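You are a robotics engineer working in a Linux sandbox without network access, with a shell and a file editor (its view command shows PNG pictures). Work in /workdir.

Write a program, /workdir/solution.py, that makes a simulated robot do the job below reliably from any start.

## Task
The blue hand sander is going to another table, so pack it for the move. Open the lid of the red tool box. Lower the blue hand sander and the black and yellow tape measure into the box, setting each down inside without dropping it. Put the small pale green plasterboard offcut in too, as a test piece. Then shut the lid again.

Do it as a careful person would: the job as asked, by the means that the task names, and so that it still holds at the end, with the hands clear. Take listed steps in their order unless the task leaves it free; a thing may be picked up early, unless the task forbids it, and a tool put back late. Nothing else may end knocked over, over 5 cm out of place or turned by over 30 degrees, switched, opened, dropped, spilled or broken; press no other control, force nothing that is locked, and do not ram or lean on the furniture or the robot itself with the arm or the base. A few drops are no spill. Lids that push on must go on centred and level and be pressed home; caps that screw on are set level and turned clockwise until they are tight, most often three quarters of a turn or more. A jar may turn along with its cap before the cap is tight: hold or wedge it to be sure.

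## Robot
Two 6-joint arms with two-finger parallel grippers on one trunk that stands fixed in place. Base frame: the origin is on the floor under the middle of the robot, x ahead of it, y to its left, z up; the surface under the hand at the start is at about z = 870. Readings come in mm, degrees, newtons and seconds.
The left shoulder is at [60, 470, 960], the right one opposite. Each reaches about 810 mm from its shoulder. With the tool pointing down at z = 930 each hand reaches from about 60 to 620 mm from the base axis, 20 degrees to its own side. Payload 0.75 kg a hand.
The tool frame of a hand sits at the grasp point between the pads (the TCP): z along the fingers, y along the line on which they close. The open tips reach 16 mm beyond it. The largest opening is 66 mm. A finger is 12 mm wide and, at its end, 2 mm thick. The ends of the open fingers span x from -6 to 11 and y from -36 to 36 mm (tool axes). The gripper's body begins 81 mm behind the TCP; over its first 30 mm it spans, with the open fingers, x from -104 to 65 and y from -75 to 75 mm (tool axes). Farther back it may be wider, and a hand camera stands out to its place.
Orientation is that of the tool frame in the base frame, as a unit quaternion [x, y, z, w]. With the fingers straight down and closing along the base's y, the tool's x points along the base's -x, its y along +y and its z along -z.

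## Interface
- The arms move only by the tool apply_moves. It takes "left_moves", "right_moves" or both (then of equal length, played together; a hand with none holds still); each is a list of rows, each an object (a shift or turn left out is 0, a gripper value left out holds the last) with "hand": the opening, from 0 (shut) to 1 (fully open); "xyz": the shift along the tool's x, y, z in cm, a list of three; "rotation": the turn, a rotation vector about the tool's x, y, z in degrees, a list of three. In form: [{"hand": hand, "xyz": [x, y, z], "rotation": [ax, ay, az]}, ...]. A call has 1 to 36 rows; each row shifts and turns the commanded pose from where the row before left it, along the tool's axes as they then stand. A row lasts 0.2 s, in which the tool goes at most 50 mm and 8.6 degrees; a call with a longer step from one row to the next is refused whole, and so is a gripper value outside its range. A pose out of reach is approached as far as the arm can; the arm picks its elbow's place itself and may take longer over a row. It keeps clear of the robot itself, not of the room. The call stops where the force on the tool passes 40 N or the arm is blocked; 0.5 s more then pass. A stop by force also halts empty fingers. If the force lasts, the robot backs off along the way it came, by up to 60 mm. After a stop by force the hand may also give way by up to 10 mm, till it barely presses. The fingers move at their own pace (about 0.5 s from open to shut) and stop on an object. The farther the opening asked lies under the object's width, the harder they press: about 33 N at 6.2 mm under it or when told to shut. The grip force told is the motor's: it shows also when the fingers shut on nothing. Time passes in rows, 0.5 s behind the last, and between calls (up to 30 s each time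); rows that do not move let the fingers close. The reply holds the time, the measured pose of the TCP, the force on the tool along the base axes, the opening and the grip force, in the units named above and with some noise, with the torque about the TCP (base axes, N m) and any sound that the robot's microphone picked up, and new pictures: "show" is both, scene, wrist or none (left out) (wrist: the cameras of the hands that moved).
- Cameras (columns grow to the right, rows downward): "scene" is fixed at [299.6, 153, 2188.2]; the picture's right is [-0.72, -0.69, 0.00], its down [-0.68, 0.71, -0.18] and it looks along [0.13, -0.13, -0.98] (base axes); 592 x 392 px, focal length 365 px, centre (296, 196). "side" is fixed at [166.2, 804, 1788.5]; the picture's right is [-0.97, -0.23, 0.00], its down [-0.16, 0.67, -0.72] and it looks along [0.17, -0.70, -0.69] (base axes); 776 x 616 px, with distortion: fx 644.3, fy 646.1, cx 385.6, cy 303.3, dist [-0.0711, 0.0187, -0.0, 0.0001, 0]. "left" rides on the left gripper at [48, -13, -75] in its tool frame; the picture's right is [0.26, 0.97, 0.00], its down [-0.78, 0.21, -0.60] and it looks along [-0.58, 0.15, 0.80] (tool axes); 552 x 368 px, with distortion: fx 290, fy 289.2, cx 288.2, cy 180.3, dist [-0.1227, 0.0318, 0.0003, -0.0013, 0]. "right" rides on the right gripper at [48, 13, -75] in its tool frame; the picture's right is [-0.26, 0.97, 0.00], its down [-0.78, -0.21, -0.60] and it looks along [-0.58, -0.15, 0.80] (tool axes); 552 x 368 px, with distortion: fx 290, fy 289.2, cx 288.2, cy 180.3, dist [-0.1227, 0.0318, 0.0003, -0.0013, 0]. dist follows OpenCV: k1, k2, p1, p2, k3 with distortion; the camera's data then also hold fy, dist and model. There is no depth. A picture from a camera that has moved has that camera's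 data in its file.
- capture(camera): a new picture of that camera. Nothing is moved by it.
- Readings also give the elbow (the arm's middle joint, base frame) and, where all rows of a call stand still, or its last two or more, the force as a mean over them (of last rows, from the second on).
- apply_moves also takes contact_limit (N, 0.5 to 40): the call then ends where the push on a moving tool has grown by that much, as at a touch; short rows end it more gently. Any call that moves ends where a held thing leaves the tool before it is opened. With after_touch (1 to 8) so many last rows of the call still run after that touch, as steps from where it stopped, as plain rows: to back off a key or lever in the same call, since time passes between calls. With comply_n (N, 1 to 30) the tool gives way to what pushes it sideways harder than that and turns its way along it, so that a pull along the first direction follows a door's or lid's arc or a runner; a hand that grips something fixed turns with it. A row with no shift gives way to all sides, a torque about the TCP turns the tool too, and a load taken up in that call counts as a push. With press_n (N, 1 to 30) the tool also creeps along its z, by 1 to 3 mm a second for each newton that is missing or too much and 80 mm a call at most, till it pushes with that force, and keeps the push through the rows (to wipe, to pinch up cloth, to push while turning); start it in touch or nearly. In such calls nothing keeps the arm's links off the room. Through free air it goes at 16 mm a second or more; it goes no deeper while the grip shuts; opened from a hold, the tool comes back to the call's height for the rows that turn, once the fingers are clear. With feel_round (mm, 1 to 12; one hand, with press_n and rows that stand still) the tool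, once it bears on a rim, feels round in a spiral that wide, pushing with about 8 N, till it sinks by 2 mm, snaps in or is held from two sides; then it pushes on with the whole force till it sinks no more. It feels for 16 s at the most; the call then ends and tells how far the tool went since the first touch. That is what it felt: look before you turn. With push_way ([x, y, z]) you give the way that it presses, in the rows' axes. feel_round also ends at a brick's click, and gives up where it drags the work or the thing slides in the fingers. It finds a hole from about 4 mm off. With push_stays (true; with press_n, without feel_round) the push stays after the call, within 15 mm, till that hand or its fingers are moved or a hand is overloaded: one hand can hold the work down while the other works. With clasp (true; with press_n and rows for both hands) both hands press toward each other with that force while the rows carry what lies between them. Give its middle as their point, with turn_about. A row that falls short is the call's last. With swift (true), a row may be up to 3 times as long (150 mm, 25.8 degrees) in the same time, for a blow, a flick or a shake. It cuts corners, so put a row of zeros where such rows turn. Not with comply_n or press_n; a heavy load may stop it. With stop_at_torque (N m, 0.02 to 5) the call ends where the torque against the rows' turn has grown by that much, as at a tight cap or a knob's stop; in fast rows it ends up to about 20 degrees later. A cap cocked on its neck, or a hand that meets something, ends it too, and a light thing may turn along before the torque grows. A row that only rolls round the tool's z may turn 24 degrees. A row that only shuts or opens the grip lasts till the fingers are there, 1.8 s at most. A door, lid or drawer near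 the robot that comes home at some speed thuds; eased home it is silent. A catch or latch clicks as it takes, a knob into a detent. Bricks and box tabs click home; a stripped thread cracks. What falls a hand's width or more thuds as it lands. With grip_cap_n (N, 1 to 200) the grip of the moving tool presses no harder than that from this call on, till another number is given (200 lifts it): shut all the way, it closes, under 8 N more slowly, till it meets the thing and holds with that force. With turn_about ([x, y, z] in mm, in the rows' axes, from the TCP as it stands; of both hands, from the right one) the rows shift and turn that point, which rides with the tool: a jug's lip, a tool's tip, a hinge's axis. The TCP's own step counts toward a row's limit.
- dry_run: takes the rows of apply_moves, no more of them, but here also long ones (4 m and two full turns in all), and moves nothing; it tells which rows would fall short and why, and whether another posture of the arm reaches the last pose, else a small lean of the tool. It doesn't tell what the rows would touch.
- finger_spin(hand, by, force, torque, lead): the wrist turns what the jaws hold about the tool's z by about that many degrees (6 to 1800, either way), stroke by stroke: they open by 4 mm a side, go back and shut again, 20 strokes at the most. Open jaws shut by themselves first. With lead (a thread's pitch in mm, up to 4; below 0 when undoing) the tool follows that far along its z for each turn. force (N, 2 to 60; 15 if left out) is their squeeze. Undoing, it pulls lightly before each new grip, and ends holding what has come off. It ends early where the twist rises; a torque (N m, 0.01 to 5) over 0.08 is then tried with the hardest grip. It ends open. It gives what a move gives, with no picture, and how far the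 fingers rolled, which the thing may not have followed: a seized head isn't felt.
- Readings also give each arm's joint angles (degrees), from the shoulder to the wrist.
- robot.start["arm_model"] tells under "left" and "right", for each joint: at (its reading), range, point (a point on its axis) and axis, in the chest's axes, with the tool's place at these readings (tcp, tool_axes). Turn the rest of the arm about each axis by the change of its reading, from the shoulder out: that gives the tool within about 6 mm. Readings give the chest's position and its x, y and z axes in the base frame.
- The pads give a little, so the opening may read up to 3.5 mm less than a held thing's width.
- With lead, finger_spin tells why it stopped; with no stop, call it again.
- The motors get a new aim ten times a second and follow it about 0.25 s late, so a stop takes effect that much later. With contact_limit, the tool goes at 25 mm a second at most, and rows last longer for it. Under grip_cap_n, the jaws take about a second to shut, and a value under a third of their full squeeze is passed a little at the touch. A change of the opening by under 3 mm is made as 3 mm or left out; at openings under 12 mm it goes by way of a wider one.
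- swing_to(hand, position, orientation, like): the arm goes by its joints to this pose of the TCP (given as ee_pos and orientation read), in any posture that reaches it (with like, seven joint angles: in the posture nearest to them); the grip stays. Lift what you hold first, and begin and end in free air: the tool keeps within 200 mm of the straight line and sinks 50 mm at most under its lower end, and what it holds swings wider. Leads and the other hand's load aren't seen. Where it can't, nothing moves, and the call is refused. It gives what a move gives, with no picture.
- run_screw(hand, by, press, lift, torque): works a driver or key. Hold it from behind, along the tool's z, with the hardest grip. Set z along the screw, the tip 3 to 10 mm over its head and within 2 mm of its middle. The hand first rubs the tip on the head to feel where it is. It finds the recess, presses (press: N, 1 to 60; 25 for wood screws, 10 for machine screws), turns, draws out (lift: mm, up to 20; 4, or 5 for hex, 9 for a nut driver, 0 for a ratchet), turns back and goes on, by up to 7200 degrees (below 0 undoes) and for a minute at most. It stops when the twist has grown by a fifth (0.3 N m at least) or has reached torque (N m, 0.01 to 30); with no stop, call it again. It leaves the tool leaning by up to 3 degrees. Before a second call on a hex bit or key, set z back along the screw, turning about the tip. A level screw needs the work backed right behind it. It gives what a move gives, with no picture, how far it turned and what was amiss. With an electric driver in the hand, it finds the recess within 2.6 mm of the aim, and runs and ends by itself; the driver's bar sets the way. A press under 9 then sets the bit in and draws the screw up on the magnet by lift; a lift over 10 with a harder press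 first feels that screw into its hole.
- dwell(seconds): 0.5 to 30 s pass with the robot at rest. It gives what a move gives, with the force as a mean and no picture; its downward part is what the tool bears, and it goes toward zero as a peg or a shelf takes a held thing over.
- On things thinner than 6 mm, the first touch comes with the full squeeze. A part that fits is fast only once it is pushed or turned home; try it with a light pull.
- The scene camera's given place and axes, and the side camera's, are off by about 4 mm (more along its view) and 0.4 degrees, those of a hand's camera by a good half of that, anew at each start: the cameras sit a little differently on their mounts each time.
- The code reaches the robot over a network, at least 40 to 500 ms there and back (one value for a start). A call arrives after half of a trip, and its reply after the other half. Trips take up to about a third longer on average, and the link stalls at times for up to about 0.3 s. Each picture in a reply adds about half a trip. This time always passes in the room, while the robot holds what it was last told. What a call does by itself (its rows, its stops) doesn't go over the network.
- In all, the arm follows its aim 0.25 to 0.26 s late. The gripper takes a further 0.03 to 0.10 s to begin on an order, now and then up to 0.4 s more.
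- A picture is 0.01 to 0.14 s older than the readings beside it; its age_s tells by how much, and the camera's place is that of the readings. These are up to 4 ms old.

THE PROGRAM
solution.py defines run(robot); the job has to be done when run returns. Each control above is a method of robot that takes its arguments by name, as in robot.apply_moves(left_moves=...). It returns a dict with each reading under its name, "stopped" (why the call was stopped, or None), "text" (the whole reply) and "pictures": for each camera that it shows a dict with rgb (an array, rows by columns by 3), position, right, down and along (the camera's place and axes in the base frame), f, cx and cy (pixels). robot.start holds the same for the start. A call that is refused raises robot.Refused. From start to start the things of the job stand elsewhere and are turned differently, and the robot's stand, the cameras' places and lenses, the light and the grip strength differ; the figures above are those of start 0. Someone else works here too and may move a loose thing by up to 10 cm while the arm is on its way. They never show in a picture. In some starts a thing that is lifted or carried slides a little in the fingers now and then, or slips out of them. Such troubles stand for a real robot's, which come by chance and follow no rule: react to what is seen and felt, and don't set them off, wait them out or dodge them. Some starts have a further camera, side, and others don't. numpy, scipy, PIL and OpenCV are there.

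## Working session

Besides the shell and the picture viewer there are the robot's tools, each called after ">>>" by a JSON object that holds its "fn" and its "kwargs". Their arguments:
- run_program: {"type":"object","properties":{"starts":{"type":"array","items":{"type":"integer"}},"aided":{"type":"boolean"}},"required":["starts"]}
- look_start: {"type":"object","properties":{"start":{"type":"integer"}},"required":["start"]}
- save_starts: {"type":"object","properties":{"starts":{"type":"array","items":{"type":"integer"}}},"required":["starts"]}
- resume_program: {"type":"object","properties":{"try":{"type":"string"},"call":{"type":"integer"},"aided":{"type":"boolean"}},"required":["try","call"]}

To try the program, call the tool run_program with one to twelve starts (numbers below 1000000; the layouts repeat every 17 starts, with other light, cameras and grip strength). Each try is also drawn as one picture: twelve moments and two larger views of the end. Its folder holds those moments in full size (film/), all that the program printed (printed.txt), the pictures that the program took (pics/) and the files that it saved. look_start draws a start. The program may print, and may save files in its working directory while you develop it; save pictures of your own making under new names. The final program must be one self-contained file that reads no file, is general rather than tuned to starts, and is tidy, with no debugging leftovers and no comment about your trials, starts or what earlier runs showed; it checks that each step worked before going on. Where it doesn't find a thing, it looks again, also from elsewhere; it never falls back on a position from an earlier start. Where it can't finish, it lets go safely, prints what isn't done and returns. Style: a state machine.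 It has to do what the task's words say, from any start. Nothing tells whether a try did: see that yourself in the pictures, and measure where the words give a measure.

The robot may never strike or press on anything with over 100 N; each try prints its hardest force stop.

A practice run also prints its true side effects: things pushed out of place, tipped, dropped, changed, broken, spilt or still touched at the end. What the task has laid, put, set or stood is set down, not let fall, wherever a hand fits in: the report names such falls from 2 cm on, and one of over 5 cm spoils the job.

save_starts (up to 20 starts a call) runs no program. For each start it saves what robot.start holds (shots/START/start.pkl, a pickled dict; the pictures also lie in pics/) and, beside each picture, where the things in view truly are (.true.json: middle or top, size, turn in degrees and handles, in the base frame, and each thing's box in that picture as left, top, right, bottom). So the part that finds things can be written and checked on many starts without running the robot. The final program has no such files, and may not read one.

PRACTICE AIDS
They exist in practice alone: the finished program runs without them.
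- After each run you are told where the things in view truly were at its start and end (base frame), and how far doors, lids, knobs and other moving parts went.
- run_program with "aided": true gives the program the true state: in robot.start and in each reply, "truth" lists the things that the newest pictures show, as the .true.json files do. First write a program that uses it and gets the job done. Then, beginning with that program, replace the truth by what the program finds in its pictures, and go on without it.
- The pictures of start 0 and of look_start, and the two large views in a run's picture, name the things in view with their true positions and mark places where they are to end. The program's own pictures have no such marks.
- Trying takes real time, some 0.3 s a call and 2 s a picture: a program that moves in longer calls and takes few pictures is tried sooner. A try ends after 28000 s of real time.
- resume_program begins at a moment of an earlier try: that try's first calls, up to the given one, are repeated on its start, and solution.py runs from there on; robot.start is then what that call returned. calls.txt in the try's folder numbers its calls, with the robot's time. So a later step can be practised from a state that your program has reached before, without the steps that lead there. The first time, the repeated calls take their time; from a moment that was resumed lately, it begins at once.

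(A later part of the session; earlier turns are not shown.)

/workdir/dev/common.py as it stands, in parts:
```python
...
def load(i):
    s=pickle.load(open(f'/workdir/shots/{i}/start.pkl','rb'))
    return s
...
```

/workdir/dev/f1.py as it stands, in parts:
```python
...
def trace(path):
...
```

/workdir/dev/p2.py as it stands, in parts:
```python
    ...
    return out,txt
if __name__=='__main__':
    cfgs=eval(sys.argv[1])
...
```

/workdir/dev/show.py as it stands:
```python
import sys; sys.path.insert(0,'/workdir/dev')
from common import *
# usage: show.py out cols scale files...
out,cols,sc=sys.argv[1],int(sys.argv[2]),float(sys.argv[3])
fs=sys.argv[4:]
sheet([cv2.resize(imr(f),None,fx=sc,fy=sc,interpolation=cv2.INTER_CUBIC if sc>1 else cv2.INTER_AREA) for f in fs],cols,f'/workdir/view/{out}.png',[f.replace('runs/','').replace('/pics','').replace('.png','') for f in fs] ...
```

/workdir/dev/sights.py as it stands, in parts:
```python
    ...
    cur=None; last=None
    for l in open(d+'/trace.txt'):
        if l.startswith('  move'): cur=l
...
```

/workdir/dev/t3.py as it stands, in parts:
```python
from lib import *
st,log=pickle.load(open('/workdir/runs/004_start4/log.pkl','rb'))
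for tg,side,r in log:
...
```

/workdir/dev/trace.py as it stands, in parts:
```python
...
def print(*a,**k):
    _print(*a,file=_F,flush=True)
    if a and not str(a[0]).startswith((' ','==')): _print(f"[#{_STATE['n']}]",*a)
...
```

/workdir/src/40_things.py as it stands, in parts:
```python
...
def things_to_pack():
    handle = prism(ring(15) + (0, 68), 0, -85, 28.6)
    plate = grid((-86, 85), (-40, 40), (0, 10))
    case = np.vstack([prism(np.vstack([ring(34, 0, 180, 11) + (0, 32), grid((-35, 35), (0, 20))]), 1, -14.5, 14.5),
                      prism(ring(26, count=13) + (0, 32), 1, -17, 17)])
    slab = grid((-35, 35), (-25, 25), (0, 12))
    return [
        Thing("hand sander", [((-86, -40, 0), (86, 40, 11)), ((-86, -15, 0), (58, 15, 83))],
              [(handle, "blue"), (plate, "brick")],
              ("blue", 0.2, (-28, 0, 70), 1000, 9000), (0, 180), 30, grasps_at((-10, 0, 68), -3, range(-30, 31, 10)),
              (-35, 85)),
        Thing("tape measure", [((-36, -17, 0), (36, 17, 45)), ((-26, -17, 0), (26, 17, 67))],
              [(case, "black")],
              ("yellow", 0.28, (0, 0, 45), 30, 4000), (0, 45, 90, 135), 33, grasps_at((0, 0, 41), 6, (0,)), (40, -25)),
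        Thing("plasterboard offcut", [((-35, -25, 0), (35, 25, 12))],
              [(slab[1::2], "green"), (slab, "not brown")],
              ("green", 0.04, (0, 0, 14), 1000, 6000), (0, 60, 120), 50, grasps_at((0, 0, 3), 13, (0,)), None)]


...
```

```bash
cd /workdir && cat > dev/tr.py <<'EOF'
import pickle,sys,re,numpy as np
# tr.py run [names] : print calls at which true things moved
def moves(d,names=None,thr=2.0):
    start,log=pickle.load(open(d+'/log.pkl','rb'))
    lines={}
    for l in open(d+'/trace.txt'):
        m=re.match(r'   #(\d+) ',l)
        if m: lines[int(m.group(1))]=re.sub(' +',' ',l.strip())
    last={}; n=0; st=''
    for t in start.get('truth',[]): last[t['name']]=t
    for m,k,r in log:
        if m=='state': st=k; continue
        n+=1
        for t in r.get('truth',[]) or []:
            nm=t['name']
            if nm=='plasterboard offcut' and t['centre'][0]>780: continue
            if names and not any(x==nm or (x in nm and 'box' not in nm) for x in names): continue
            o=last.get(nm)
            if o is None: last[nm]=t; continue
            dd=np.subtract(t['centre'],o['centre']); dy=(t.get('yaw',0)-o.get('yaw',0)+180)%360-180
            if np.linalg.norm(dd)>=thr or abs(dy)>=2:
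                yield n,st,nm,dd,dy,t,lines.get(n,m); last[nm]=t
if __name__=='__main__':
    for n,st,nm,dd,dy,t,l in moves(sys.argv[1],sys.argv[2:]): print(n,st,nm[-8:],dd,dy,t['centre'],'tilt',t.get('tilt'),t.get('now',''),'|',l[:120])
EOF
for i in 13 16 9 15; do echo $i; python3 dev/tr.py runs/012_start$i "fitter's tool box"; done
```

```text
13
68 raise_lid tool box [4. 2. 0.] 0.0 [366.0, -40.0, 931.0] tilt 0  | #68 t115 r grip<take_handle n2 p[ 370. -79. 1068.] e[-2.5 1.7 0.6] r0.2 lag0.7 g22.1 F[-6 -4 4]
69 raise_lid tool box [6. 1. 0.] 1.0 [372.0, -39.0, 931.0] tilt 0  | #69 t121 r swing_handle<turn_by_handle n24 p[ 400. -73. 1092.] e[ -7.5 3.5 -11.1] r2.2 lag-10.9 g21.8 F[-23 -12 -9]
74 prop_lid tool box [2. 0. 0.] 1.0 [374.0, -39.0, 931.0] tilt 0  | #74 t126 l prop_lid n6 p[ 289. 136. 1034.] e[ 0. -0.5 0. ] r0.3 lag-10.5 g50.2 F[ 0 -11 -7]
84 swing_open tool box [-1.  4.  0.] 0.0 [373.0, -35.0, 931.0] tilt 0  | #84 t144 l grip<turn_by_side_wall n2 p[ 355. 142. 1147.] e[-0. -3.8 2.3] r0.5 lag-16.1 g5.6 F[ 3 -6 -2]
85 swing_open tool box [3. 3. 0.] -1.0 [376.0, -32.0, 931.0] tilt 0  | #85 t148 l turn_by_side_wall<swing_open n17 p[ 505. 159. 1168.] e[-0.8 -3.4 -3.2] r1.5 lag-14.7 g5.6 F[-12 12 -8]
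225 set_down tool box [ 2. -1.  0.] 0.0 [378.0, -33.0, 931.0] tilt 0  | #225 t335 r grip<set_down n2 p[ 380. -156. 889.] e[-1. 0.8 5.3] r0.6 lag5.4 g65.0 F[-6 -2 14]
239 take_open_lid tool box [2. 3. 0.] 1.0 [380.0, -30.0, 931.0] tilt 0  | #239 t362 l grip<turn_by_side_wall n2 p[ 518. 165. 1164.] e[-1.5 -7.2 0.9] r1.1 lag-2.4 g5.3 F[-5 0 1]
258 ease_shut tool box [11.  6.  0.] 2.0 [391.0, -24.0, 931.0] tilt 0  | #258 t397 r swing_handle<turn_by_handle n18 p[ 392. -65. 1084.] e[0. 0. 0.] r0.0 lag0.0 g0.0 F[-4 -3 -4] heard: click
16
39 raise_lid tool box [3. 1. 0.] 0.0 [468.0, -72.0, 931.0] tilt 0  | #39 t79 r grip<take_handle n2 p[ 466. -95. 1070.] e[0.1 3. 2.4] r0.6 lag5.1 g22.0 F[-1 -4 9]
40 raise_lid tool box [7. 2. 0.] 2.0 [475.0, -70.0, 931.0] tilt 0  | #40 t84 r swing_handle<turn_by_handle n22 p[ 495. -91. 1092.] e[-4.2 5.7 -9.3] r1.5 lag-6.4 g22.0 F[-32 -14 -14]
45 ease_shut tool box [2. 1. 0.] 0.0 [477.0, -69.0, 931.0] tilt 0  | #45 t93 r swing_handle<ease_shut n1 p[ 476. -92. 1069.] e[ 0.6 -0.7 -3.7] r0.6 lag-16.0 g22.0 F[24 12 4] heard: click
63 raise_lid tool box [2. 0. 0.] 0.0 [479.0, -69.0, 931.0] tilt 0  | #63 t141 r grip<take_handle n2 p[ 478. -94. 1070.] e[-1. 1.1 2.6] r0.2 lag6.9 g22.0 F[-12 -7 0]
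64 raise_lid tool box [2. 1. 0.] 0.0 [481.0, -68.0, 931.0] tilt 0  | #64 t146 r swing_handle<turn_by_handle n22 p[ 511. -90. 1102.] e[-1.6 2.9 0.5] r0.6 lag4.9 g22.0 F[-33 -15 -14]
81 swing_open tool box [-1.  3.  0.] 0.0 [480.0, -65.0, 931.0] tilt 0  | #81 t172 l grip<turn_by_side_wall n2 p[ 466. 131. 1146.] e[-0.7 -1.8 1.3] r0.5 lag-2.0 g5.6 F[-1 -1 2]
82 swing_open tool box [2. 1. 1.] -1.0 [482.0, -64.0, 932.0] tilt 0  | #82 t176 l turn_by_side_wall<swing_open n17 p[ 617. 141. 1166.] e[-0.5 -0.9 -6. ] r1.1 lag-9.3 g5.6 F[-20 17 -8]
212 take_open_lid tool box [ 0.  2. -1.] 1.0 [482.0, -62.0, 931.0] tilt 0  | #212 t371 l turn_by_side_wall<take_open_lid n20 p[ 466. 133. 1137.] e[ 2.9 -0.3 4.7] r1.4 lag-5.4 g5.6 F[ 9 -14 3]
225 lower_lid tool box [4. 1. 0.] 0.0 [486.0, -61.0, 931.0] tilt 0  | #225 t391 r grip<take_handle n2 p[ 518. -84. 1105.] e[-0.8 1.2 2. ] r0.9 lag10.7 g22.0 F[-11 -8 0]
229 ease_shut tool box [5. 0. 0.] 1.0 [491.0, -61.0, 931.0] tilt 0  | #229 t399 r swing_handle<turn_by_handle n16 p[ 495. -85. 1073.] e[ 1.3 2.3 -5.6] r9.2 lag-11.3 g22.6 F[22 10 9]
9
57 raise_lid tool box [9. 0. 0.] 0.0 [380.0, -119.0, 931.0] tilt 0  | #57 t100 r grip<take_handle n2 p[ 368. -149. 1068.] e[-2.4 1.4 0.2] r0.6 lag3.9 g21.9 F[1 1 9]
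58 raise_lid tool box [ 3. -1.  0.] 0.0 [383.0, -120.0, 931.0] tilt 0  | #58 t105 r swing_handle<turn_by_handle n24 p[ 398. -156. 1093.] e[ -5.8 3.1 -10.5] r1.6 lag-6.8 g21.9 F[-22 -9 -15]
75 swing_open tool box [5. 1. 1.] -1.0 [388.0, -119.0, 932.0] tilt 0  | #75 t135 l turn_by_side_wall<swing_open n17 p[ 588. 28. 1166.] e[ 2.3 -1.2 -3.6] r1.0 lag-11.3 g5.4 F[-19 20 -8]
220 lower_lid tool box [ 4. -1. -1.] 1.0 [392.0, -120.0, 931.0] tilt 0  | #220 t367 r grip<take_handle n2 p[ 418. -160. 1108.] e[-3. 2.3 1.7] r0.3 lag-6.4 g21.9 F[10 6 8]
15
18 raise_lid tool box [6. 2. 0.] 1.0 [386.0, 2.0, 931.0] tilt 0  | #18 t49 r grip<take_handle n2 p[ 378. -29. 1069.] e[-3.6 3.3 2.7] r0.5 lag-0.9 g22.0 F[-4 -3 7]
19 raise_lid tool box [2. 0. 0.] 0.0 [388.0, 2.0, 931.0] tilt 0  | #19 t54 r swing_handle<turn_by_handle n24 p[ 411. -34. 1097.] e[-5.5 5.2 -5.8] r0.7 lag-9.4 g22.0 F[-19 -14 -14]
33 swing_open tool box [1. 5. 0.] 0.0 [389.0, 7.0, 931.0] tilt 0  | #33 t77 l grip<turn_by_side_wall n2 p[ 427. 186. 1144.] e[-2.7 -6. -0.3] r0.9 lag-4.6 g5.6 F[-7 6 0]
153 take_open_lid tool box [3. 2. 0.] 1.0 [392.0, 9.0, 931.0] tilt 0  | #153 t267 l grip<turn_by_side_wall n2 p[ 587. 158. 1164.] e[ -2.9 -10.9 0.7] r1.3 lag-2.8 g5.2 F[-9 2 0]
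165 lower_lid tool box [2. 1. 0.] 0.0 [394.0, 10.0, 931.0] tilt 0  | #165 t291 r grip<take_handle n2 p[ 420. -30. 1099.] e[-2.9 0.9 -3.3] r1.0 lag-3.3 g22.0 F[-14 -11 0]
169 ease_shut tool box [3. 1. 0.] 0.0 [397.0, 11.0, 931.0] tilt 0  | #169 t298 r swing_handle<turn_by_handle n8 p[ 396. -25. 1074.] e[-3.8 2. -5.8] r1.8 lag-17.3 g22.0 F[ 9 10 4]
170 ease_shut tool box [2. 1. 0.] 0.0 [399.0, 12.0, 931.0] tilt 0  | #170 t299 r swing_handle<ease_shut n1 p[ 394. -24. 1068.] e[-4.4 2.7 -9.6] r2.1 lag-20.9 g22.0 F[ 9 10 4] heard: click
```

```bash
cd /workdir && cat > dev/drift.py <<'EOF'
import sys,re,numpy as np,collections
from tr import moves
np.set_printoptions(suppress=True,precision=1,linewidth=200)
A=collections.defaultdict(list); tot=[]
for d in sys.argv[1:]:
    P=collections.defaultdict(lambda:np.zeros(3))
    for n,st,nm,dd,dy,t,l in moves(d,["fitter's tool box"],0.5):
        a=np.radians(t['yaw']+90); u=np.array([dd[0]*np.cos(a)+dd[1]*np.sin(a),-dd[0]*np.sin(a)+dd[1]*np.cos(a),dy])
        if np.linalg.norm(u[:2])>40: continue
        w=l.split(); what=w[3].split('<')[0] if len(w)>3 else 'other'
        P[st+':'+what]+=u
    for k,v in P.items(): A[k].append(v)
    tot.append(sum(P.values()) if P else np.zeros(3))
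N=len(tot)
for k,v in sorted(A.items()):
    v=np.vstack(v+[np.zeros(3)]*(N-len(v)))
    if np.abs(v).max()>2.5: print(f'{k:34s} mean',v.mean(0),'sd',v.std(0),'max',np.abs(v).max(0))
tot=np.array(tot); print('total',tot.mean(0),tot.std(0),np.hypot(*tot[:,:2].T).round())
EOF
cd dev && python3 drift.py ../runs/012_*; python3 drift.py ../runs/011_*; cd ..; grep -B12 -A3 "stopped short" runs/012_start13/trace.txt | cut -c1-140 | sed 's/^ *//' | sed -n '1,16p;18,40p'; grep -B14 "nothing to rest" runs/012_start13/trace.txt | cut -c1-140 | sed 's/^ *//' | head -8
```

```text
ease_shut:swing_handle             mean [4.7 1.3 0.8] sd [2.7 1.6 0.9] max [10.7  3.2  3. ]
lower_lid:grip                     mean [1.  0.5 0.1] sd [2.1 0.9 0.6] max [4.1 1.6 1. ]
prop_lid:grip                      mean [-0.7 -0.2 -0.2] sd [1.3 0.7 0.6] max [3.9 2.1 2. ]
prop_lid:settle                    mean [-0.6  0.   0.1] sd [1.6 0.4 0.3] max [5.1 1.  1. ]
raise_lid:grip                     mean [3.6 0.9 0.1] sd [3.1 1.1 0.3] max [8.7 2.2 1. ]
raise_lid:swing_handle             mean [3.9 0.4 0.4] sd [2.9 1.2 0.8] max [10.2  2.3  2. ]
swing_open:grip                    mean [-0.1  1.7  0. ] sd [0.5 2.1 0. ] max [1.1 5.3 0. ]
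swing_open:turn_by_side_wall       mean [ 1.6  0.7 -0.6] sd [1.2 1.  0.7] max [3.6 2.6 2. ]
take_open_lid:grip                 mean [0.7 0.9 0.4] sd [0.8 1.  0.5] max [2.4 2.7 1. ]
total [14.5  6.2  1.1] [11.2  6.3  1.9] [ 8.  4. 14.  6. 34. 20. 22. 30. 22.]
ease_shut:ease_shut                mean [-1.3 -0.6 -0.4] sd [1.8 1.4 0.5] max [4.1 2.9 1. ]
ease_shut:grip                     mean [ 0.4 -0.2 -0.2] sd [2.2 1.  0.4] max [4.8 1.9 1. ]
ease_shut:turn_by_handle           mean [ 1.3 -0.2  0.1] sd [1.3 1.  0.3] max [3.  2.4 1. ]
prop_lid:grip                      mean [-0.8 -0.2  0. ] sd [1.3 0.6 0. ] max [4.1 1.9 0. ]
prop_lid:settle                    mean [-0.3 -0.4  0.1] sd [0.8 0.9 0.3] max [2.5 2.6 1. ]
raise_lid:grip                     mean [2.5 0.  0. ] sd [2.1 1.2 0.5] max [5.  1.9 1. ]
raise_lid:turn_by_handle           mean [7.3 1.2 0. ] sd [4.  2.7 0.7] max [14.1  5.8  1. ]
swing_open:turn_by_side_wall       mean [0.6 0.1 0.2] sd [1.6 0.9 0.7] max [4.8 1.9 2. ]
total [10.  -0.  -0.2] [4.3 4.7 0.8] [ 4. 13. 15.  9.  7.  8. 11. 19.]
#29 t54 r travel<carry n35 p[ 404. -583.  947.] e[1.  0.4 3.8] r0.5 lag3.8 g48.8 F[ 1 -1  7]
== set_down #29
#30 t55 r set_down n3 p[ 404. -584.  928.] e[0.8 0.1 4.2] r0.5 lag4.1 g48.8 F[ 1 -1  7]
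#31 t56 r land<set_down n4 p[ 405. -583.  901.] e[1.5 1.1 3.5] r0.8 lag3.4 g48.8 F[ 1 -1  6]
#32 t57 r land<set_down n1 p[ 406. -583.  899.] e[2.3 0.6 4.1] r0.6 lag4.1 g48.8 F[ 1 -2  8]
#33 t58 r land<set_down n1 p[ 406. -584.  895.] e[2.3 0.1 3.6] r0.7 lag3.5 g48.8 F[ 1 -2  6]
#34 t58 r land<set_down n1 p[ 405. -583.  893.] e[2.1 0.5 4.1] r0.6 lag4.1 g48.8 F[ 1 -2  7]
#35 t59 r land<set_down n1 p[ 405. -583.  890.] e[2.  0.5 4.1] r0.6 lag4.0 g48.8 F[ 1 -3  6]
#36 t60 r land<set_down n1 p[ 407. -584.  889.] e[3.2 0.2 6.7] r0.9 lag6.5 g48.8 F[-1  0 10]
#37 t61 r land<set_down n1 p[ 407. -584.  888.] e[3.8 0.1 8. ] r1.2 lag7.9 g48.8 F[-3 -2 17]
#38 t62 r land<set_down n1 p[ 408. -584.  887.] e[ 4.3  0.  10.9] r1.5 lag10.7 g48.8 F[-6 -1 20]
#39 t63 r grip<set_down n2 p[ 408. -583.  888.] e[0. 0. 0.] r0.0 lag0.0 g55.8 F[ 0 -3  3]
set_down: the right arm stopped short: stopped in row 1 (right hand): the force on the tool passed its limit at 40 N (the readings are from 
== recover #39
#40 t64 l wait<recover n2 p[ 299.  470. 1161.] e[-1.3 -0.5  2.1] r0.8 lag-1.2 g66.0 F[4 1 4]
#41 t65 r wait<recover n2 p[ 408. -583.  888.] e[-0.  -0.2 -0. ] r0.2 lag0.0 g55.4 F[-2  1 -1]
#248 t381 r grip<take_handle n2 p[ 437. -125. 1150.] e[ 1.5 -0.7 -5.2] r1.3 lag-5.1 g56.1 F[-6 -3  0]
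#249 t382 r take_handle<lower_lid n2 p[ 433. -100. 1131.] e[ 2.9 -2.5 -2.1] r0.8 lag-2.1 g56.1 F[3 1 6]
#250 t383 r settle<take_handle n1 p[ 431.  -98. 1129.] e[ 1.   0.  -4.3] r0.7 lag-14.3 g56.1 F[13  7  8]
#251 t384 r settle<take_handle n1 p[ 431.  -96. 1127.] e[ 0.5  1.5 -5.7] r0.3 lag-22.8 g56.1 F[18 10  7]
#252 t385 r settle<take_handle n1 p[ 429.  -96. 1132.] e[-1.3  1.2 -1.4] r0.2 lag-23.6 g56.1 F[17 11  6]
#253 t386 r take_handle<lower_lid n5 p[ 421.  -64. 1113.] e[-2.2 -0.6  8.6] r1.1 lag-2.2 g56.1 F[2 0 5]
#254 t387 r grip<take_handle n2 p[ 420.  -63. 1111.] e[-3.5  0.3  7.1] r1.1 lag-3.7 g21.8 F[-9 -7  1]
== ease_shut #254
#255 t389 l ease_shut n3 p[ 293.  143. 1036.] e[-0.8 -0.4  1.5] r0.3 lag0.5 g49.5 F[ 0 -2  5]
#256 t391 l leave_lid<ease_shut n8 p[ 211.  136. 1033.] e[ 1.5  3.4 -1.8] r0.5 lag-2.9 g49.5 F[ 4 10  2]
#257 t392 l grip<leave_lid n2 p[ 211.  136. 1032.] e[ 1.1  3.3 -2.2] r0.5 lag-3.3 g65.7 F[3 9 3]
#258 t397 r swing_handle<turn_by_handle n18 p[ 392.  -65. 1084.] e[0. 0. 0.] r0.0 lag0.0 g0.0 F[-4 -3 -4] heard: click
ease_shut: the right arm stopped short: stopped in row 18 (right hand): the held thing left the tool; the commanded pose is now the measured
== recover #258
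#259 t398 l wait<recover n2 p[ 210.  135. 1033.] e[ 0.7  2.6 -1.8] r0.5 lag-2.9 g65.7 F[0 1 0]
#260 t398 r wait<recover n2 p[ 392.  -65. 1085.] e[-0.  -0.1  0.1] r0.0 lag0.1 g0.0 F[-4 -3 -3]
#114 t196 l land<set_down n1 p[337.  47. 935.] e[ 1.8 -1.3  2.1] r0.4 lag2.1 g25.4 F[ 1 -3 10]
#115 t196 l land<set_down n1 p[337.  47. 934.] e[ 1.7 -1.4  4.4] r0.4 lag4.4 g25.4 F[  5 -11  16]
#116 t197 l land<set_down n1 p[337.  46. 933.] e[ 1.7 -2.   6.3] r0.5 lag6.3 g25.4 F[ 6 -8 16]
#117 t198 l land<set_down n1 p[337.  46. 932.] e[ 1.9 -2.3  7.9] r0.6 lag7.9 g25.1 F[ 3 -6 18]
#118 t199 l land<set_down n1 p[337.  45. 930.] e[ 2.  -2.6  8.7] r0.8 lag8.7 g24.8 F[ 5 -8 18]
#119 t200 l land<set_down n1 p[337.  45. 928.] e[ 2.  -3.1 10.2] r1.0 lag10.2 g24.4 F[ 2 -6 18]
#120 t200 l land<set_down n1 p[337.  45. 927.] e[ 2.1 -3.3 12.2] r1.1 lag12.2 g24.1 F[ 1 -4 18]
#121 t201 l land<set_down n1 p[337.  44. 925.] e[ 2.1 -3.8 13.2] r1.3 lag13.2 g23.8 F[ 2 -5 19]
```

```bash
cd /workdir && grep -h -B3 "sight the" runs/012_start{1,14,9}/trace.txt | cut -c1-150; grep -B7 "held thing" runs/012_start1/trace.txt | cut -c1-140; python3 dev/show.py a 3 1.1 runs/012_start1/fit114.png runs/012_start14/fit085.png runs/012_start9/fit148.png; for i in 1 14 9; do python3 dev/tr.py runs/012_start$i sander offcut tape | grep -v -E "carry|set_down|pick n7" | cut -c1-170; done
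```

```text
  move hand sander True tilt 0 joints [-6. 26. 84.  0. 70. 33.] spot [-35.  85.   5.] 90.0
== approach #112
   #113 t234 l travel<approach n10 p[ 447.  428. 1007.] e[-2.4  0.4  1.7] r0.7 lag1.6 g66.0 F[-15   1  -4]
  #114 sight the hand sander is not where it was expected [456. 423. 870.] 141.1 q0.17 m33 x[10.9 14.6 -1.8  1.6 -1.4 -0.5]
--
== pick #82
   #83 t166 l pick n2 p[481. 353. 983.] e[1.2 3.4 4. ] r0.2 lag-2.1 g65.9 F[ 9 -2  5]
   #84 t167 l settle<pick n1 p[481. 350. 979.] e[ 0.7 -0.3  0.3] r0.3 lag-0.0 g65.9 F[ 8 -1  6]
  #85 sight the hand sander is not where it was expected [479. 332. 872.] -92.3 q0.01 m2 x[-0.8  1.1 -0.2 -0.  -0.  -1.1]
--
== pick #145
   #146 t256 r pick n2 p[ 503. -471.  931.] e[ 2.1 -1.1  7. ] r0.4 lag7.0 g65.6 F[4 1 6]
   #147 t256 r settle<pick n1 p[ 501. -471.  924.] e[ 0.6 -1.2  0.2] r0.1 lag6.5 g65.6 F[ 3 -1  6]
  #148 sight the plasterboard offcut is not where it was expected [ 503. -467.  865.] 58.7 q0.09 m10 x[-19.7  12.6   0.5  -0.4  -0.5  -6.4]
   #251 t473 l take_handle<lower_lid n5 p[ 476.   76. 1114.] e[-1.8  3.8 10.2] r1.3 lag3.0 g55.9 F[0 2 5]
   #252 t474 l grip<take_handle n2 p[ 477.   76. 1114.] e[-1.3  3.3  9.8] r1.5 lag2.6 g21.1 F[2 2 8]
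== ease_shut #252
   #253 t476 r ease_shut n3 p[ 398. -160. 1037.] e[-0.6  1.4  0.8] r0.2 lag2.4 g49.9 F[0 2 6]
   #254 t478 r leave_lid<ease_shut n8 p[ 315. -167. 1033.] e[ 1.1  0.6 -3.2] r0.4 lag-7.3 g49.9 F[ 5 12 -6]
   #255 t479 r grip<leave_lid n2 p[ 315. -168. 1034.] e[ 1.  -0.3 -2.9] r0.6 lag-7.0 g65.8 F[ 3  8 -9]
   #256 t481 l swing_handle<turn_by_handle n18 p[ 473.   74. 1097.] e[0. 0. 0.] r0.0 lag0.0 g0.0 F[-9  4 -8] heard: click
ease_shut: the left arm stopped short: stopped in row 4 (left hand): the held thing left the tool; the commanded pose is now the measured on
22 drag d offcut [-37. -47.   0.] 9.0 [606.0, -392.0, 880.0] tilt 0  | #22 t48 r drag n12 p[ 615. -363. 888.] e[4.4 5.1 4.6] r0.9 lag-10.2 g33.0 F[22 4 1]
23 drag d offcut [-2. -1.  0.] 1.0 [604.0, -393.0, 880.0] tilt 0  | #23 t49 r drag n4 p[ 616. -362. 935.] e[-0.5 0.4 -8.5] r1.0 lag-22.9 g33.0 F[ 1 1 -7]
36 pick  measure [ 6. -1.  0.] 0.0 [544.0, -343.0, 903.0] tilt 0  | #36 t76 r grip<pick n2 p[ 530. -342. 913.] e[ 1.1 0.4 -0.3] r0.1 lag4.7 g31.7 F[-3 -2 4]
72 drag d offcut [-54.   7.  -2.] -4.0 [550.0, -386.0, 878.0] tilt 4  | #72 t134 r drag n9 p[ 569. -393. 889.] e[ 5.3 -3. 8.7] r1.3 lag-3.4 g32.5 F[15 0 -1]
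73 drag d offcut [-2.  1. -2.] 0.0 [548.0, -385.0, 876.0] tilt 0  | #73 t136 r drag n4 p[ 569. -391. 932.] e[-1.1 -0.6 -8. ] r1.1 lag-19.3 g32.5 F[ 1 1 -9]
113 approach d sander [-18.   3.   1.] 0.0 [444.0, 423.0, 912.0] tilt 0  | #113 t234 l travel<approach n10 p[ 447. 428. 1007.] e[-2.4 0.4 1.7] r0.7 lag1.6 g66.0 F[-15 1 -
114 approach d sander [-50.  10.  -1.] -1.0 [394.0, 433.0, 911.0] tilt 0  | capture
115 recover d sander [-18.   4.   0.] 0.0 [376.0, 437.0, 911.0] tilt 0  | #115 t235 l wait<recover n2 p[ 448. 428. 1006.] e[-1.6 -0.2 1.5] r0.5 lag1.4 g66.0 F[-13 2 -2]
166 pick  measure [ 2. -6. -1.] 2.0 [401.0, -472.0, 903.0] tilt 0  | #166 t318 r grip<pick n2 p[ 384. -467. 913.] e[ 3. -0.6 0.6] r0.2 lag2.3 g31.7 F[-11 0 2]
209 pick d offcut [5. 1. 0.] 8.0 [553.0, -384.0, 876.0] tilt 0  | #209 t388 r grip<pick n2 p[ 541. -382. 885.] e[1.1 1.1 6.8] r0.7 lag2.1 g50.7 F[12 2 11]
256 ease_shut d sander [ 3. -1. -1.] 0.0 [416.0, 119.0, 915.0] tilt 0  | #256 t481 l swing_handle<turn_by_handle n18 p[ 473. 74. 1097.] e[0. 0. 0.] r0.0 lag0.0 g0.0 F[-9 
256 ease_shut  measure [ 2. -1.  0.] 0.0 [497.0, 1.0, 907.0] tilt 1  | #256 t481 l swing_handle<turn_by_handle n18 p[ 473. 74. 1097.] e[0. 0. 0.] r0.0 lag0.0 g0.0 F[-9 4 
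256 ease_shut d offcut [ 3.  1. -1.] -1.0 [447.0, -81.0, 880.0] tilt 0  | #256 t481 l swing_handle<turn_by_handle n18 p[ 473. 74. 1097.] e[0. 0. 0.] r0.0 lag0.0 g0.0 F[-9
28 pick d offcut [5. 2. 0.] 0.0 [670.0, -493.0, 880.0] tilt 0  | #28 t49 r grip<pick n2 p[ 666. -489. 894.] e[4.5 0.1 7.9] r0.7 lag-1.4 g48.6 F[-6 0 2]
82 approach d sander [-4. -1.  0.] 0.0 [476.0, 326.0, 911.0] tilt 0  | capture
83 pick d sander [-92. -15.   0.] -2.0 [384.0, 311.0, 911.0] tilt 0  | #83 t166 l pick n2 p[481. 353. 983.] e[1.2 3.4 4. ] r0.2 lag-2.1 g65.9 F[ 9 -2 5]
214 lower_lid d sander [2. 1. 0.] 0.0 [372.0, 81.0, 915.0] tilt 0  | #214 t376 r grip<take_handle n2 p[ 427. -44. 1101.] e[-2.6 3.3 -3.8] r0.7 lag-0.2 g21.8 F[ 6 2 11]
214 lower_lid  measure [ 5.  2. -1.] 1.0 [439.0, -42.0, 907.0] tilt 1  | #214 t376 r grip<take_handle n2 p[ 427. -44. 1101.] e[-2.6 3.3 -3.8] r0.7 lag-0.2 g21.8 F[ 6 2 11
214 lower_lid d offcut [ 5.  1. -1.] 0.0 [373.0, -129.0, 880.0] tilt 0  | #214 t376 r grip<take_handle n2 p[ 427. -44. 1101.] e[-2.6 3.3 -3.8] r0.7 lag-0.2 g21.8 F[ 6 2 1
218 ease_shut d sander [4. 2. 0.] 1.0 [376.0, 83.0, 915.0] tilt 0  | #218 t385 r swing_handle<turn_by_handle n18 p[ 399. -37. 1069.] e[-3. 5.8 -9.8] r1.8 lag-17.0 g21.8 F
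218 ease_shut  measure [4. 3. 0.] 1.0 [443.0, -39.0, 907.0] tilt 1  | #218 t385 r swing_handle<turn_by_handle n18 p[ 399. -37. 1069.] e[-3. 5.8 -9.8] r1.8 lag-17.0 g21.8 
218 ease_shut d offcut [5. 2. 0.] 0.0 [378.0, -127.0, 880.0] tilt 0  | #218 t385 r swing_handle<turn_by_handle n18 p[ 399. -37. 1069.] e[-3. 5.8 -9.8] r1.8 lag-17.0 g21.8
221 ease_shut  measure [2. 0. 0.] 0.0 [445.0, -39.0, 907.0] tilt 1  | #221 t388 r swing_handle<ease_shut n1 p[ 399. -37. 1067.] e[ -2.6 6. -11.1] r1.9 lag-18.2 g21.8 F[13
28 pick d offcut [2. 0. 0.] 0.0 [600.0, -311.0, 880.0] tilt 0  | #28 t48 r grip<pick n2 p[ 599. -311. 888.] e[1.8 1. 6.5] r0.9 lag-0.9 g48.9 F[23 5 9]
146 pick d offcut [-31. -16.  -4.] -1.0 [471.0, -476.0, 876.0] tilt 0  | #146 t256 r pick n2 p[ 503. -471. 931.] e[ 2.1 -1.1 7. ] r0.4 lag7.0 g65.6 F[4 1 6]
147 pick d offcut [-18.  -9.   0.] -8.0 [453.0, -485.0, 876.0] tilt 0  | #147 t256 r settle<pick n1 p[ 501. -471. 924.] e[ 0.6 -1.2 0.2] r0.1 lag6.5 g65.6 F[ 3 -1 6]
175 pick d offcut [ 2. -2.  1.] -1.0 [455.0, -487.0, 877.0] tilt 1  | #175 t291 r grip<pick n2 p[ 459. -488. 884.] e[ 2. -1.2 5.6] r1.3 lag5.0 g48.9 F[-2 -1 6]
220 lower_lid d sander [2. 0. 0.] 1.0 [379.0, -30.0, 915.0] tilt 0  | #220 t367 r grip<take_handle n2 p[ 418. -160. 1108.] e[-3. 2.3 1.7] r0.3 lag-6.4 g21.9 F[10 6 8]
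220 lower_lid  measure [4. 0. 0.] 1.0 [433.0, -155.0, 907.0] tilt 1  | #220 t367 r grip<take_handle n2 p[ 418. -160. 1108.] e[-3. 2.3 1.7] r0.3 lag-6.4 g21.9 F[10 6 8]
220 lower_lid d offcut [ 5. -1. -1.] 0.0 [357.0, -228.0, 880.0] tilt 0  | #220 t367 r grip<take_handle n2 p[ 418. -160. 1108.] e[-3. 2.3 1.7] r0.3 lag-6.4 g21.9 F[10 6 8]
226 ease_shut d offcut [ 2. -1.  0.] 1.0 [359.0, -229.0, 880.0] tilt 0  | #226 t378 r swing_handle<ease_shut n1 p[ 381. -152. 1075.] e[-5.5 1.7 2.1] r1.1 lag-7.0 g21.9 F[
```

View /workdir/view/a.png

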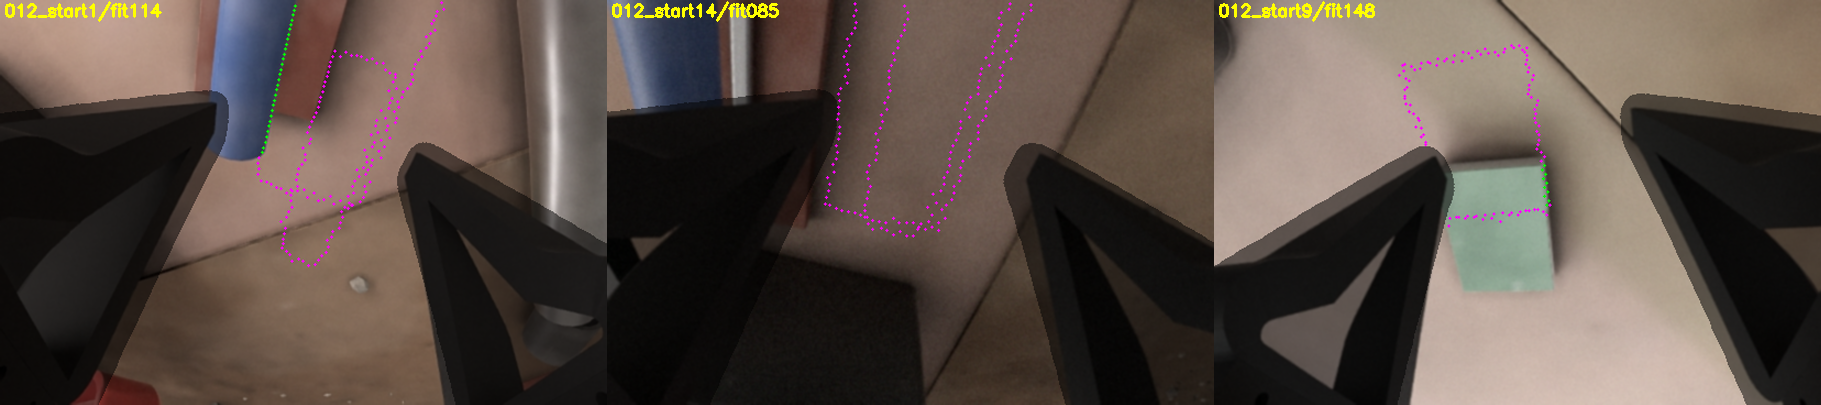

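```bash
cd /workdir; ls; ls src dev; wc -l src/*; cat src/60_arm.py
```

```text
dev
pics
runs
shots
solution.py
src
start0
view
dev:
base.py
build.sh
calib.py
common.py
drift.py
e1.py
e2.py
e3.py
e4.py
e5.py
ed.py
f1.py
fitlid.py
lib.py
p1.py
p2.py
p3.py
s1.py
s2.py
s3.py
shape.py
show.py
sights.py
t1.py
t2.py
t3.py
tr.py
trace.py
x1.py

src:
10_geometry.py
20_kinematics.py
30_vision.py
40_things.py
50_room.py
60_arm.py
70_job.py
  101 src/10_geometry.py
   58 src/20_kinematics.py
  171 src/30_vision.py
  137 src/40_things.py
  188 src/50_room.py
  115 src/60_arm.py
  584 src/70_job.py
 1354 total
# ---------------------------------------------------------------------------- driving an arm

RISING_LAG = 0.8  # The shoulder trails by about this angle more while it lifts the arm.


class Setback(Exception):
    """A step did not go as planned."""


class Arm:
    """One arm. Its readings are off by errors of the wrist joints and of the shoulder's place,
    which it learns from a look at the box; bias is what it adds to a goal so as to get there."""

    def __init__(self, robot, side):
        self.robot, self.side = robot, side
        self.sign = 1 if side == "left" else -1
        self.shoulder, self.joint_errors = SHOULDERS[side], np.zeros(6)
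        self.calibrated = False
        self.read(robot.start)
        self.forget_goal()
        self.home = self.goal

    def read(self, reply):
        self.reading = shift(reply[f"{self.side}_ee_pos"])
        self.reading[:3, :3] = Rotation.from_quat(reply[f"{self.side}_orientation"]).as_matrix()
        self.gap = reply[f"{self.side}_finger_gap"]
        self.report = reply.get("text", "")

    def forget_goal(self):
        self.command, self.goal, self.bias = self.reading, self.pose(), np.zeros(6)
        self.lean, self.rising = joints_of(SHOULDERS[self.side], self.reading)[1], 0.0

    def pose(self):
        return tool_of(self.shoulder, joints_of(SHOULDERS[self.side], self.reading) + self.joint_errors)

    def links(self):
        """The corners of the hand and the arm, as a few convex bodies."""
        tool = self.pose()
        joints = self.shoulder, position(elbow_of(self.shoulder, joints_of(self.shoulder, tool))), wrist_of(tool)
        cube = grid((-45, 45), (-45, 45), (-45, 45))
        return ([np.vstack([cube + a, cube + b]) for a, b in zip(joints, joints[1:])]
                + [placed(grid((-104, 65), (-40, 40), (-75, -200)), tool), placed(grid((-25, 25), (-75, 75), (-105, 0)), tool)])

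    def lag(self):
        """How far the hand stays above what it was told."""
        return position(self.reading)[2] - position(self.command)[2]

    def calibrate(self, true_pose):
        """Takes the hand's true pose at the present reading."""
        self.shoulder = SHOULDERS[self.side] + wrist_of(true_pose) - wrist_of(self.reading)
        self.joint_errors = joints_of(self.shoulder, true_pose) - joints_of(SHOULDERS[self.side], self.reading)
        self.goal, self.calibrated = true_pose, True

    def send(self, rows, **options):
        reply = self.robot.apply_moves(**{f"{self.side}_moves": rows}, **options)
        self.read(reply)
        if reply["stopped"] or "out of reach" in self.report:
            self.forget_goal()
            raise Setback(f"the {self.side} arm stopped short: {reply['stopped'] or 'out of reach'}")

    def move(self, *goals, step=20.0):
        """Goes straight from goal to goal, by at most step millimetres a row."""
        way = [self.goal]
        for goal in goals:
            way.extend(between(way[-1], goal, step, step / 4.5))
        aims = leaned(self.shoulder, nudged(np.array(way[1:]), self.bias), FULL_REACH)
        rows = []
        for joints in joints_of(self.shoulder, aims) - self.joint_errors:
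            self.lean, self.rising = joints[1], np.clip(self.rising + 2 * (self.lean - joints[1]), 0, 1)
            joints[1] -= self.rising * (RISING_LAG + 0.015 * max(self.lean, 0))
            for part in between(self.command, tool_of(SHOULDERS[self.side], joints), 45, 8):
                change = inverse(self.command) @ part
                rows.append({"xyz": (position(change) / 10).tolist(), "rotation": rotation(change).tolist()})
                self.command = part
        self.goal = way[-1]
        for first in range(0, len(rows), 36):
            self.send(rows[first:first + 36])

    def settle(self, within=2.5, axes=(1, 1, 1)):
        """Makes up for friction and sag till the hand is at its goal, along the given base axes."""
        for _ in range(4):
            pose = self.pose()
            error = np.r_[(position(self.goal) - position(pose)) * axes, rotation(self.goal @ inverse(pose))]
            if length(error[:3]) < within and length(error[3:]) < 2:
                return
            self.bias = np.clip(self.bias + 0.9 * error, [-25] * 3 + [-6] * 3, [25] * 3 + [6] * 3)
            self.move(self.goal)

    def land(self, goal, spare=14.0):
        """Comes down to a goal, and on in small steps till the hand or its load rests on something.
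        Tells how far above the goal that was."""
        self.move(shift(spare * Z) @ goal, step=8)
        self.settle(axes=(1, 1, 0))
        heights = []
        for _ in range(20):
            heights.append(position(self.pose())[2] - position(goal)[2])
            if self.lag() > 18 or (self.lag() > 5 and len(heights) > 3 and heights[-4] - heights[-1] < 2.5):
                return heights[-1]
            self.move(shift(-3 * Z) @ self.goal)
        raise Setback(f"the {self.side} hand found nothing to rest on")

    def wait(self):
        self.send([{}, {}])

    def grip(self, gap, force=200):
        self.send([{"hand": float(np.clip(gap / OPEN_GAP, 0, 1))}, {}], grip_cap_n=force)

    def view(self):
        picture = self.robot.capture(camera=self.side)["pictures"][self.side]
        view = View(picture, self.pose() @ inverse(self.reading), HAND_CAMERA_DOUBT)
        for sign in (1, -1):
            view.hide(placed(finger(self.gap, sign, range(0, 80, 15)), self.pose()), 12)
        return view
```

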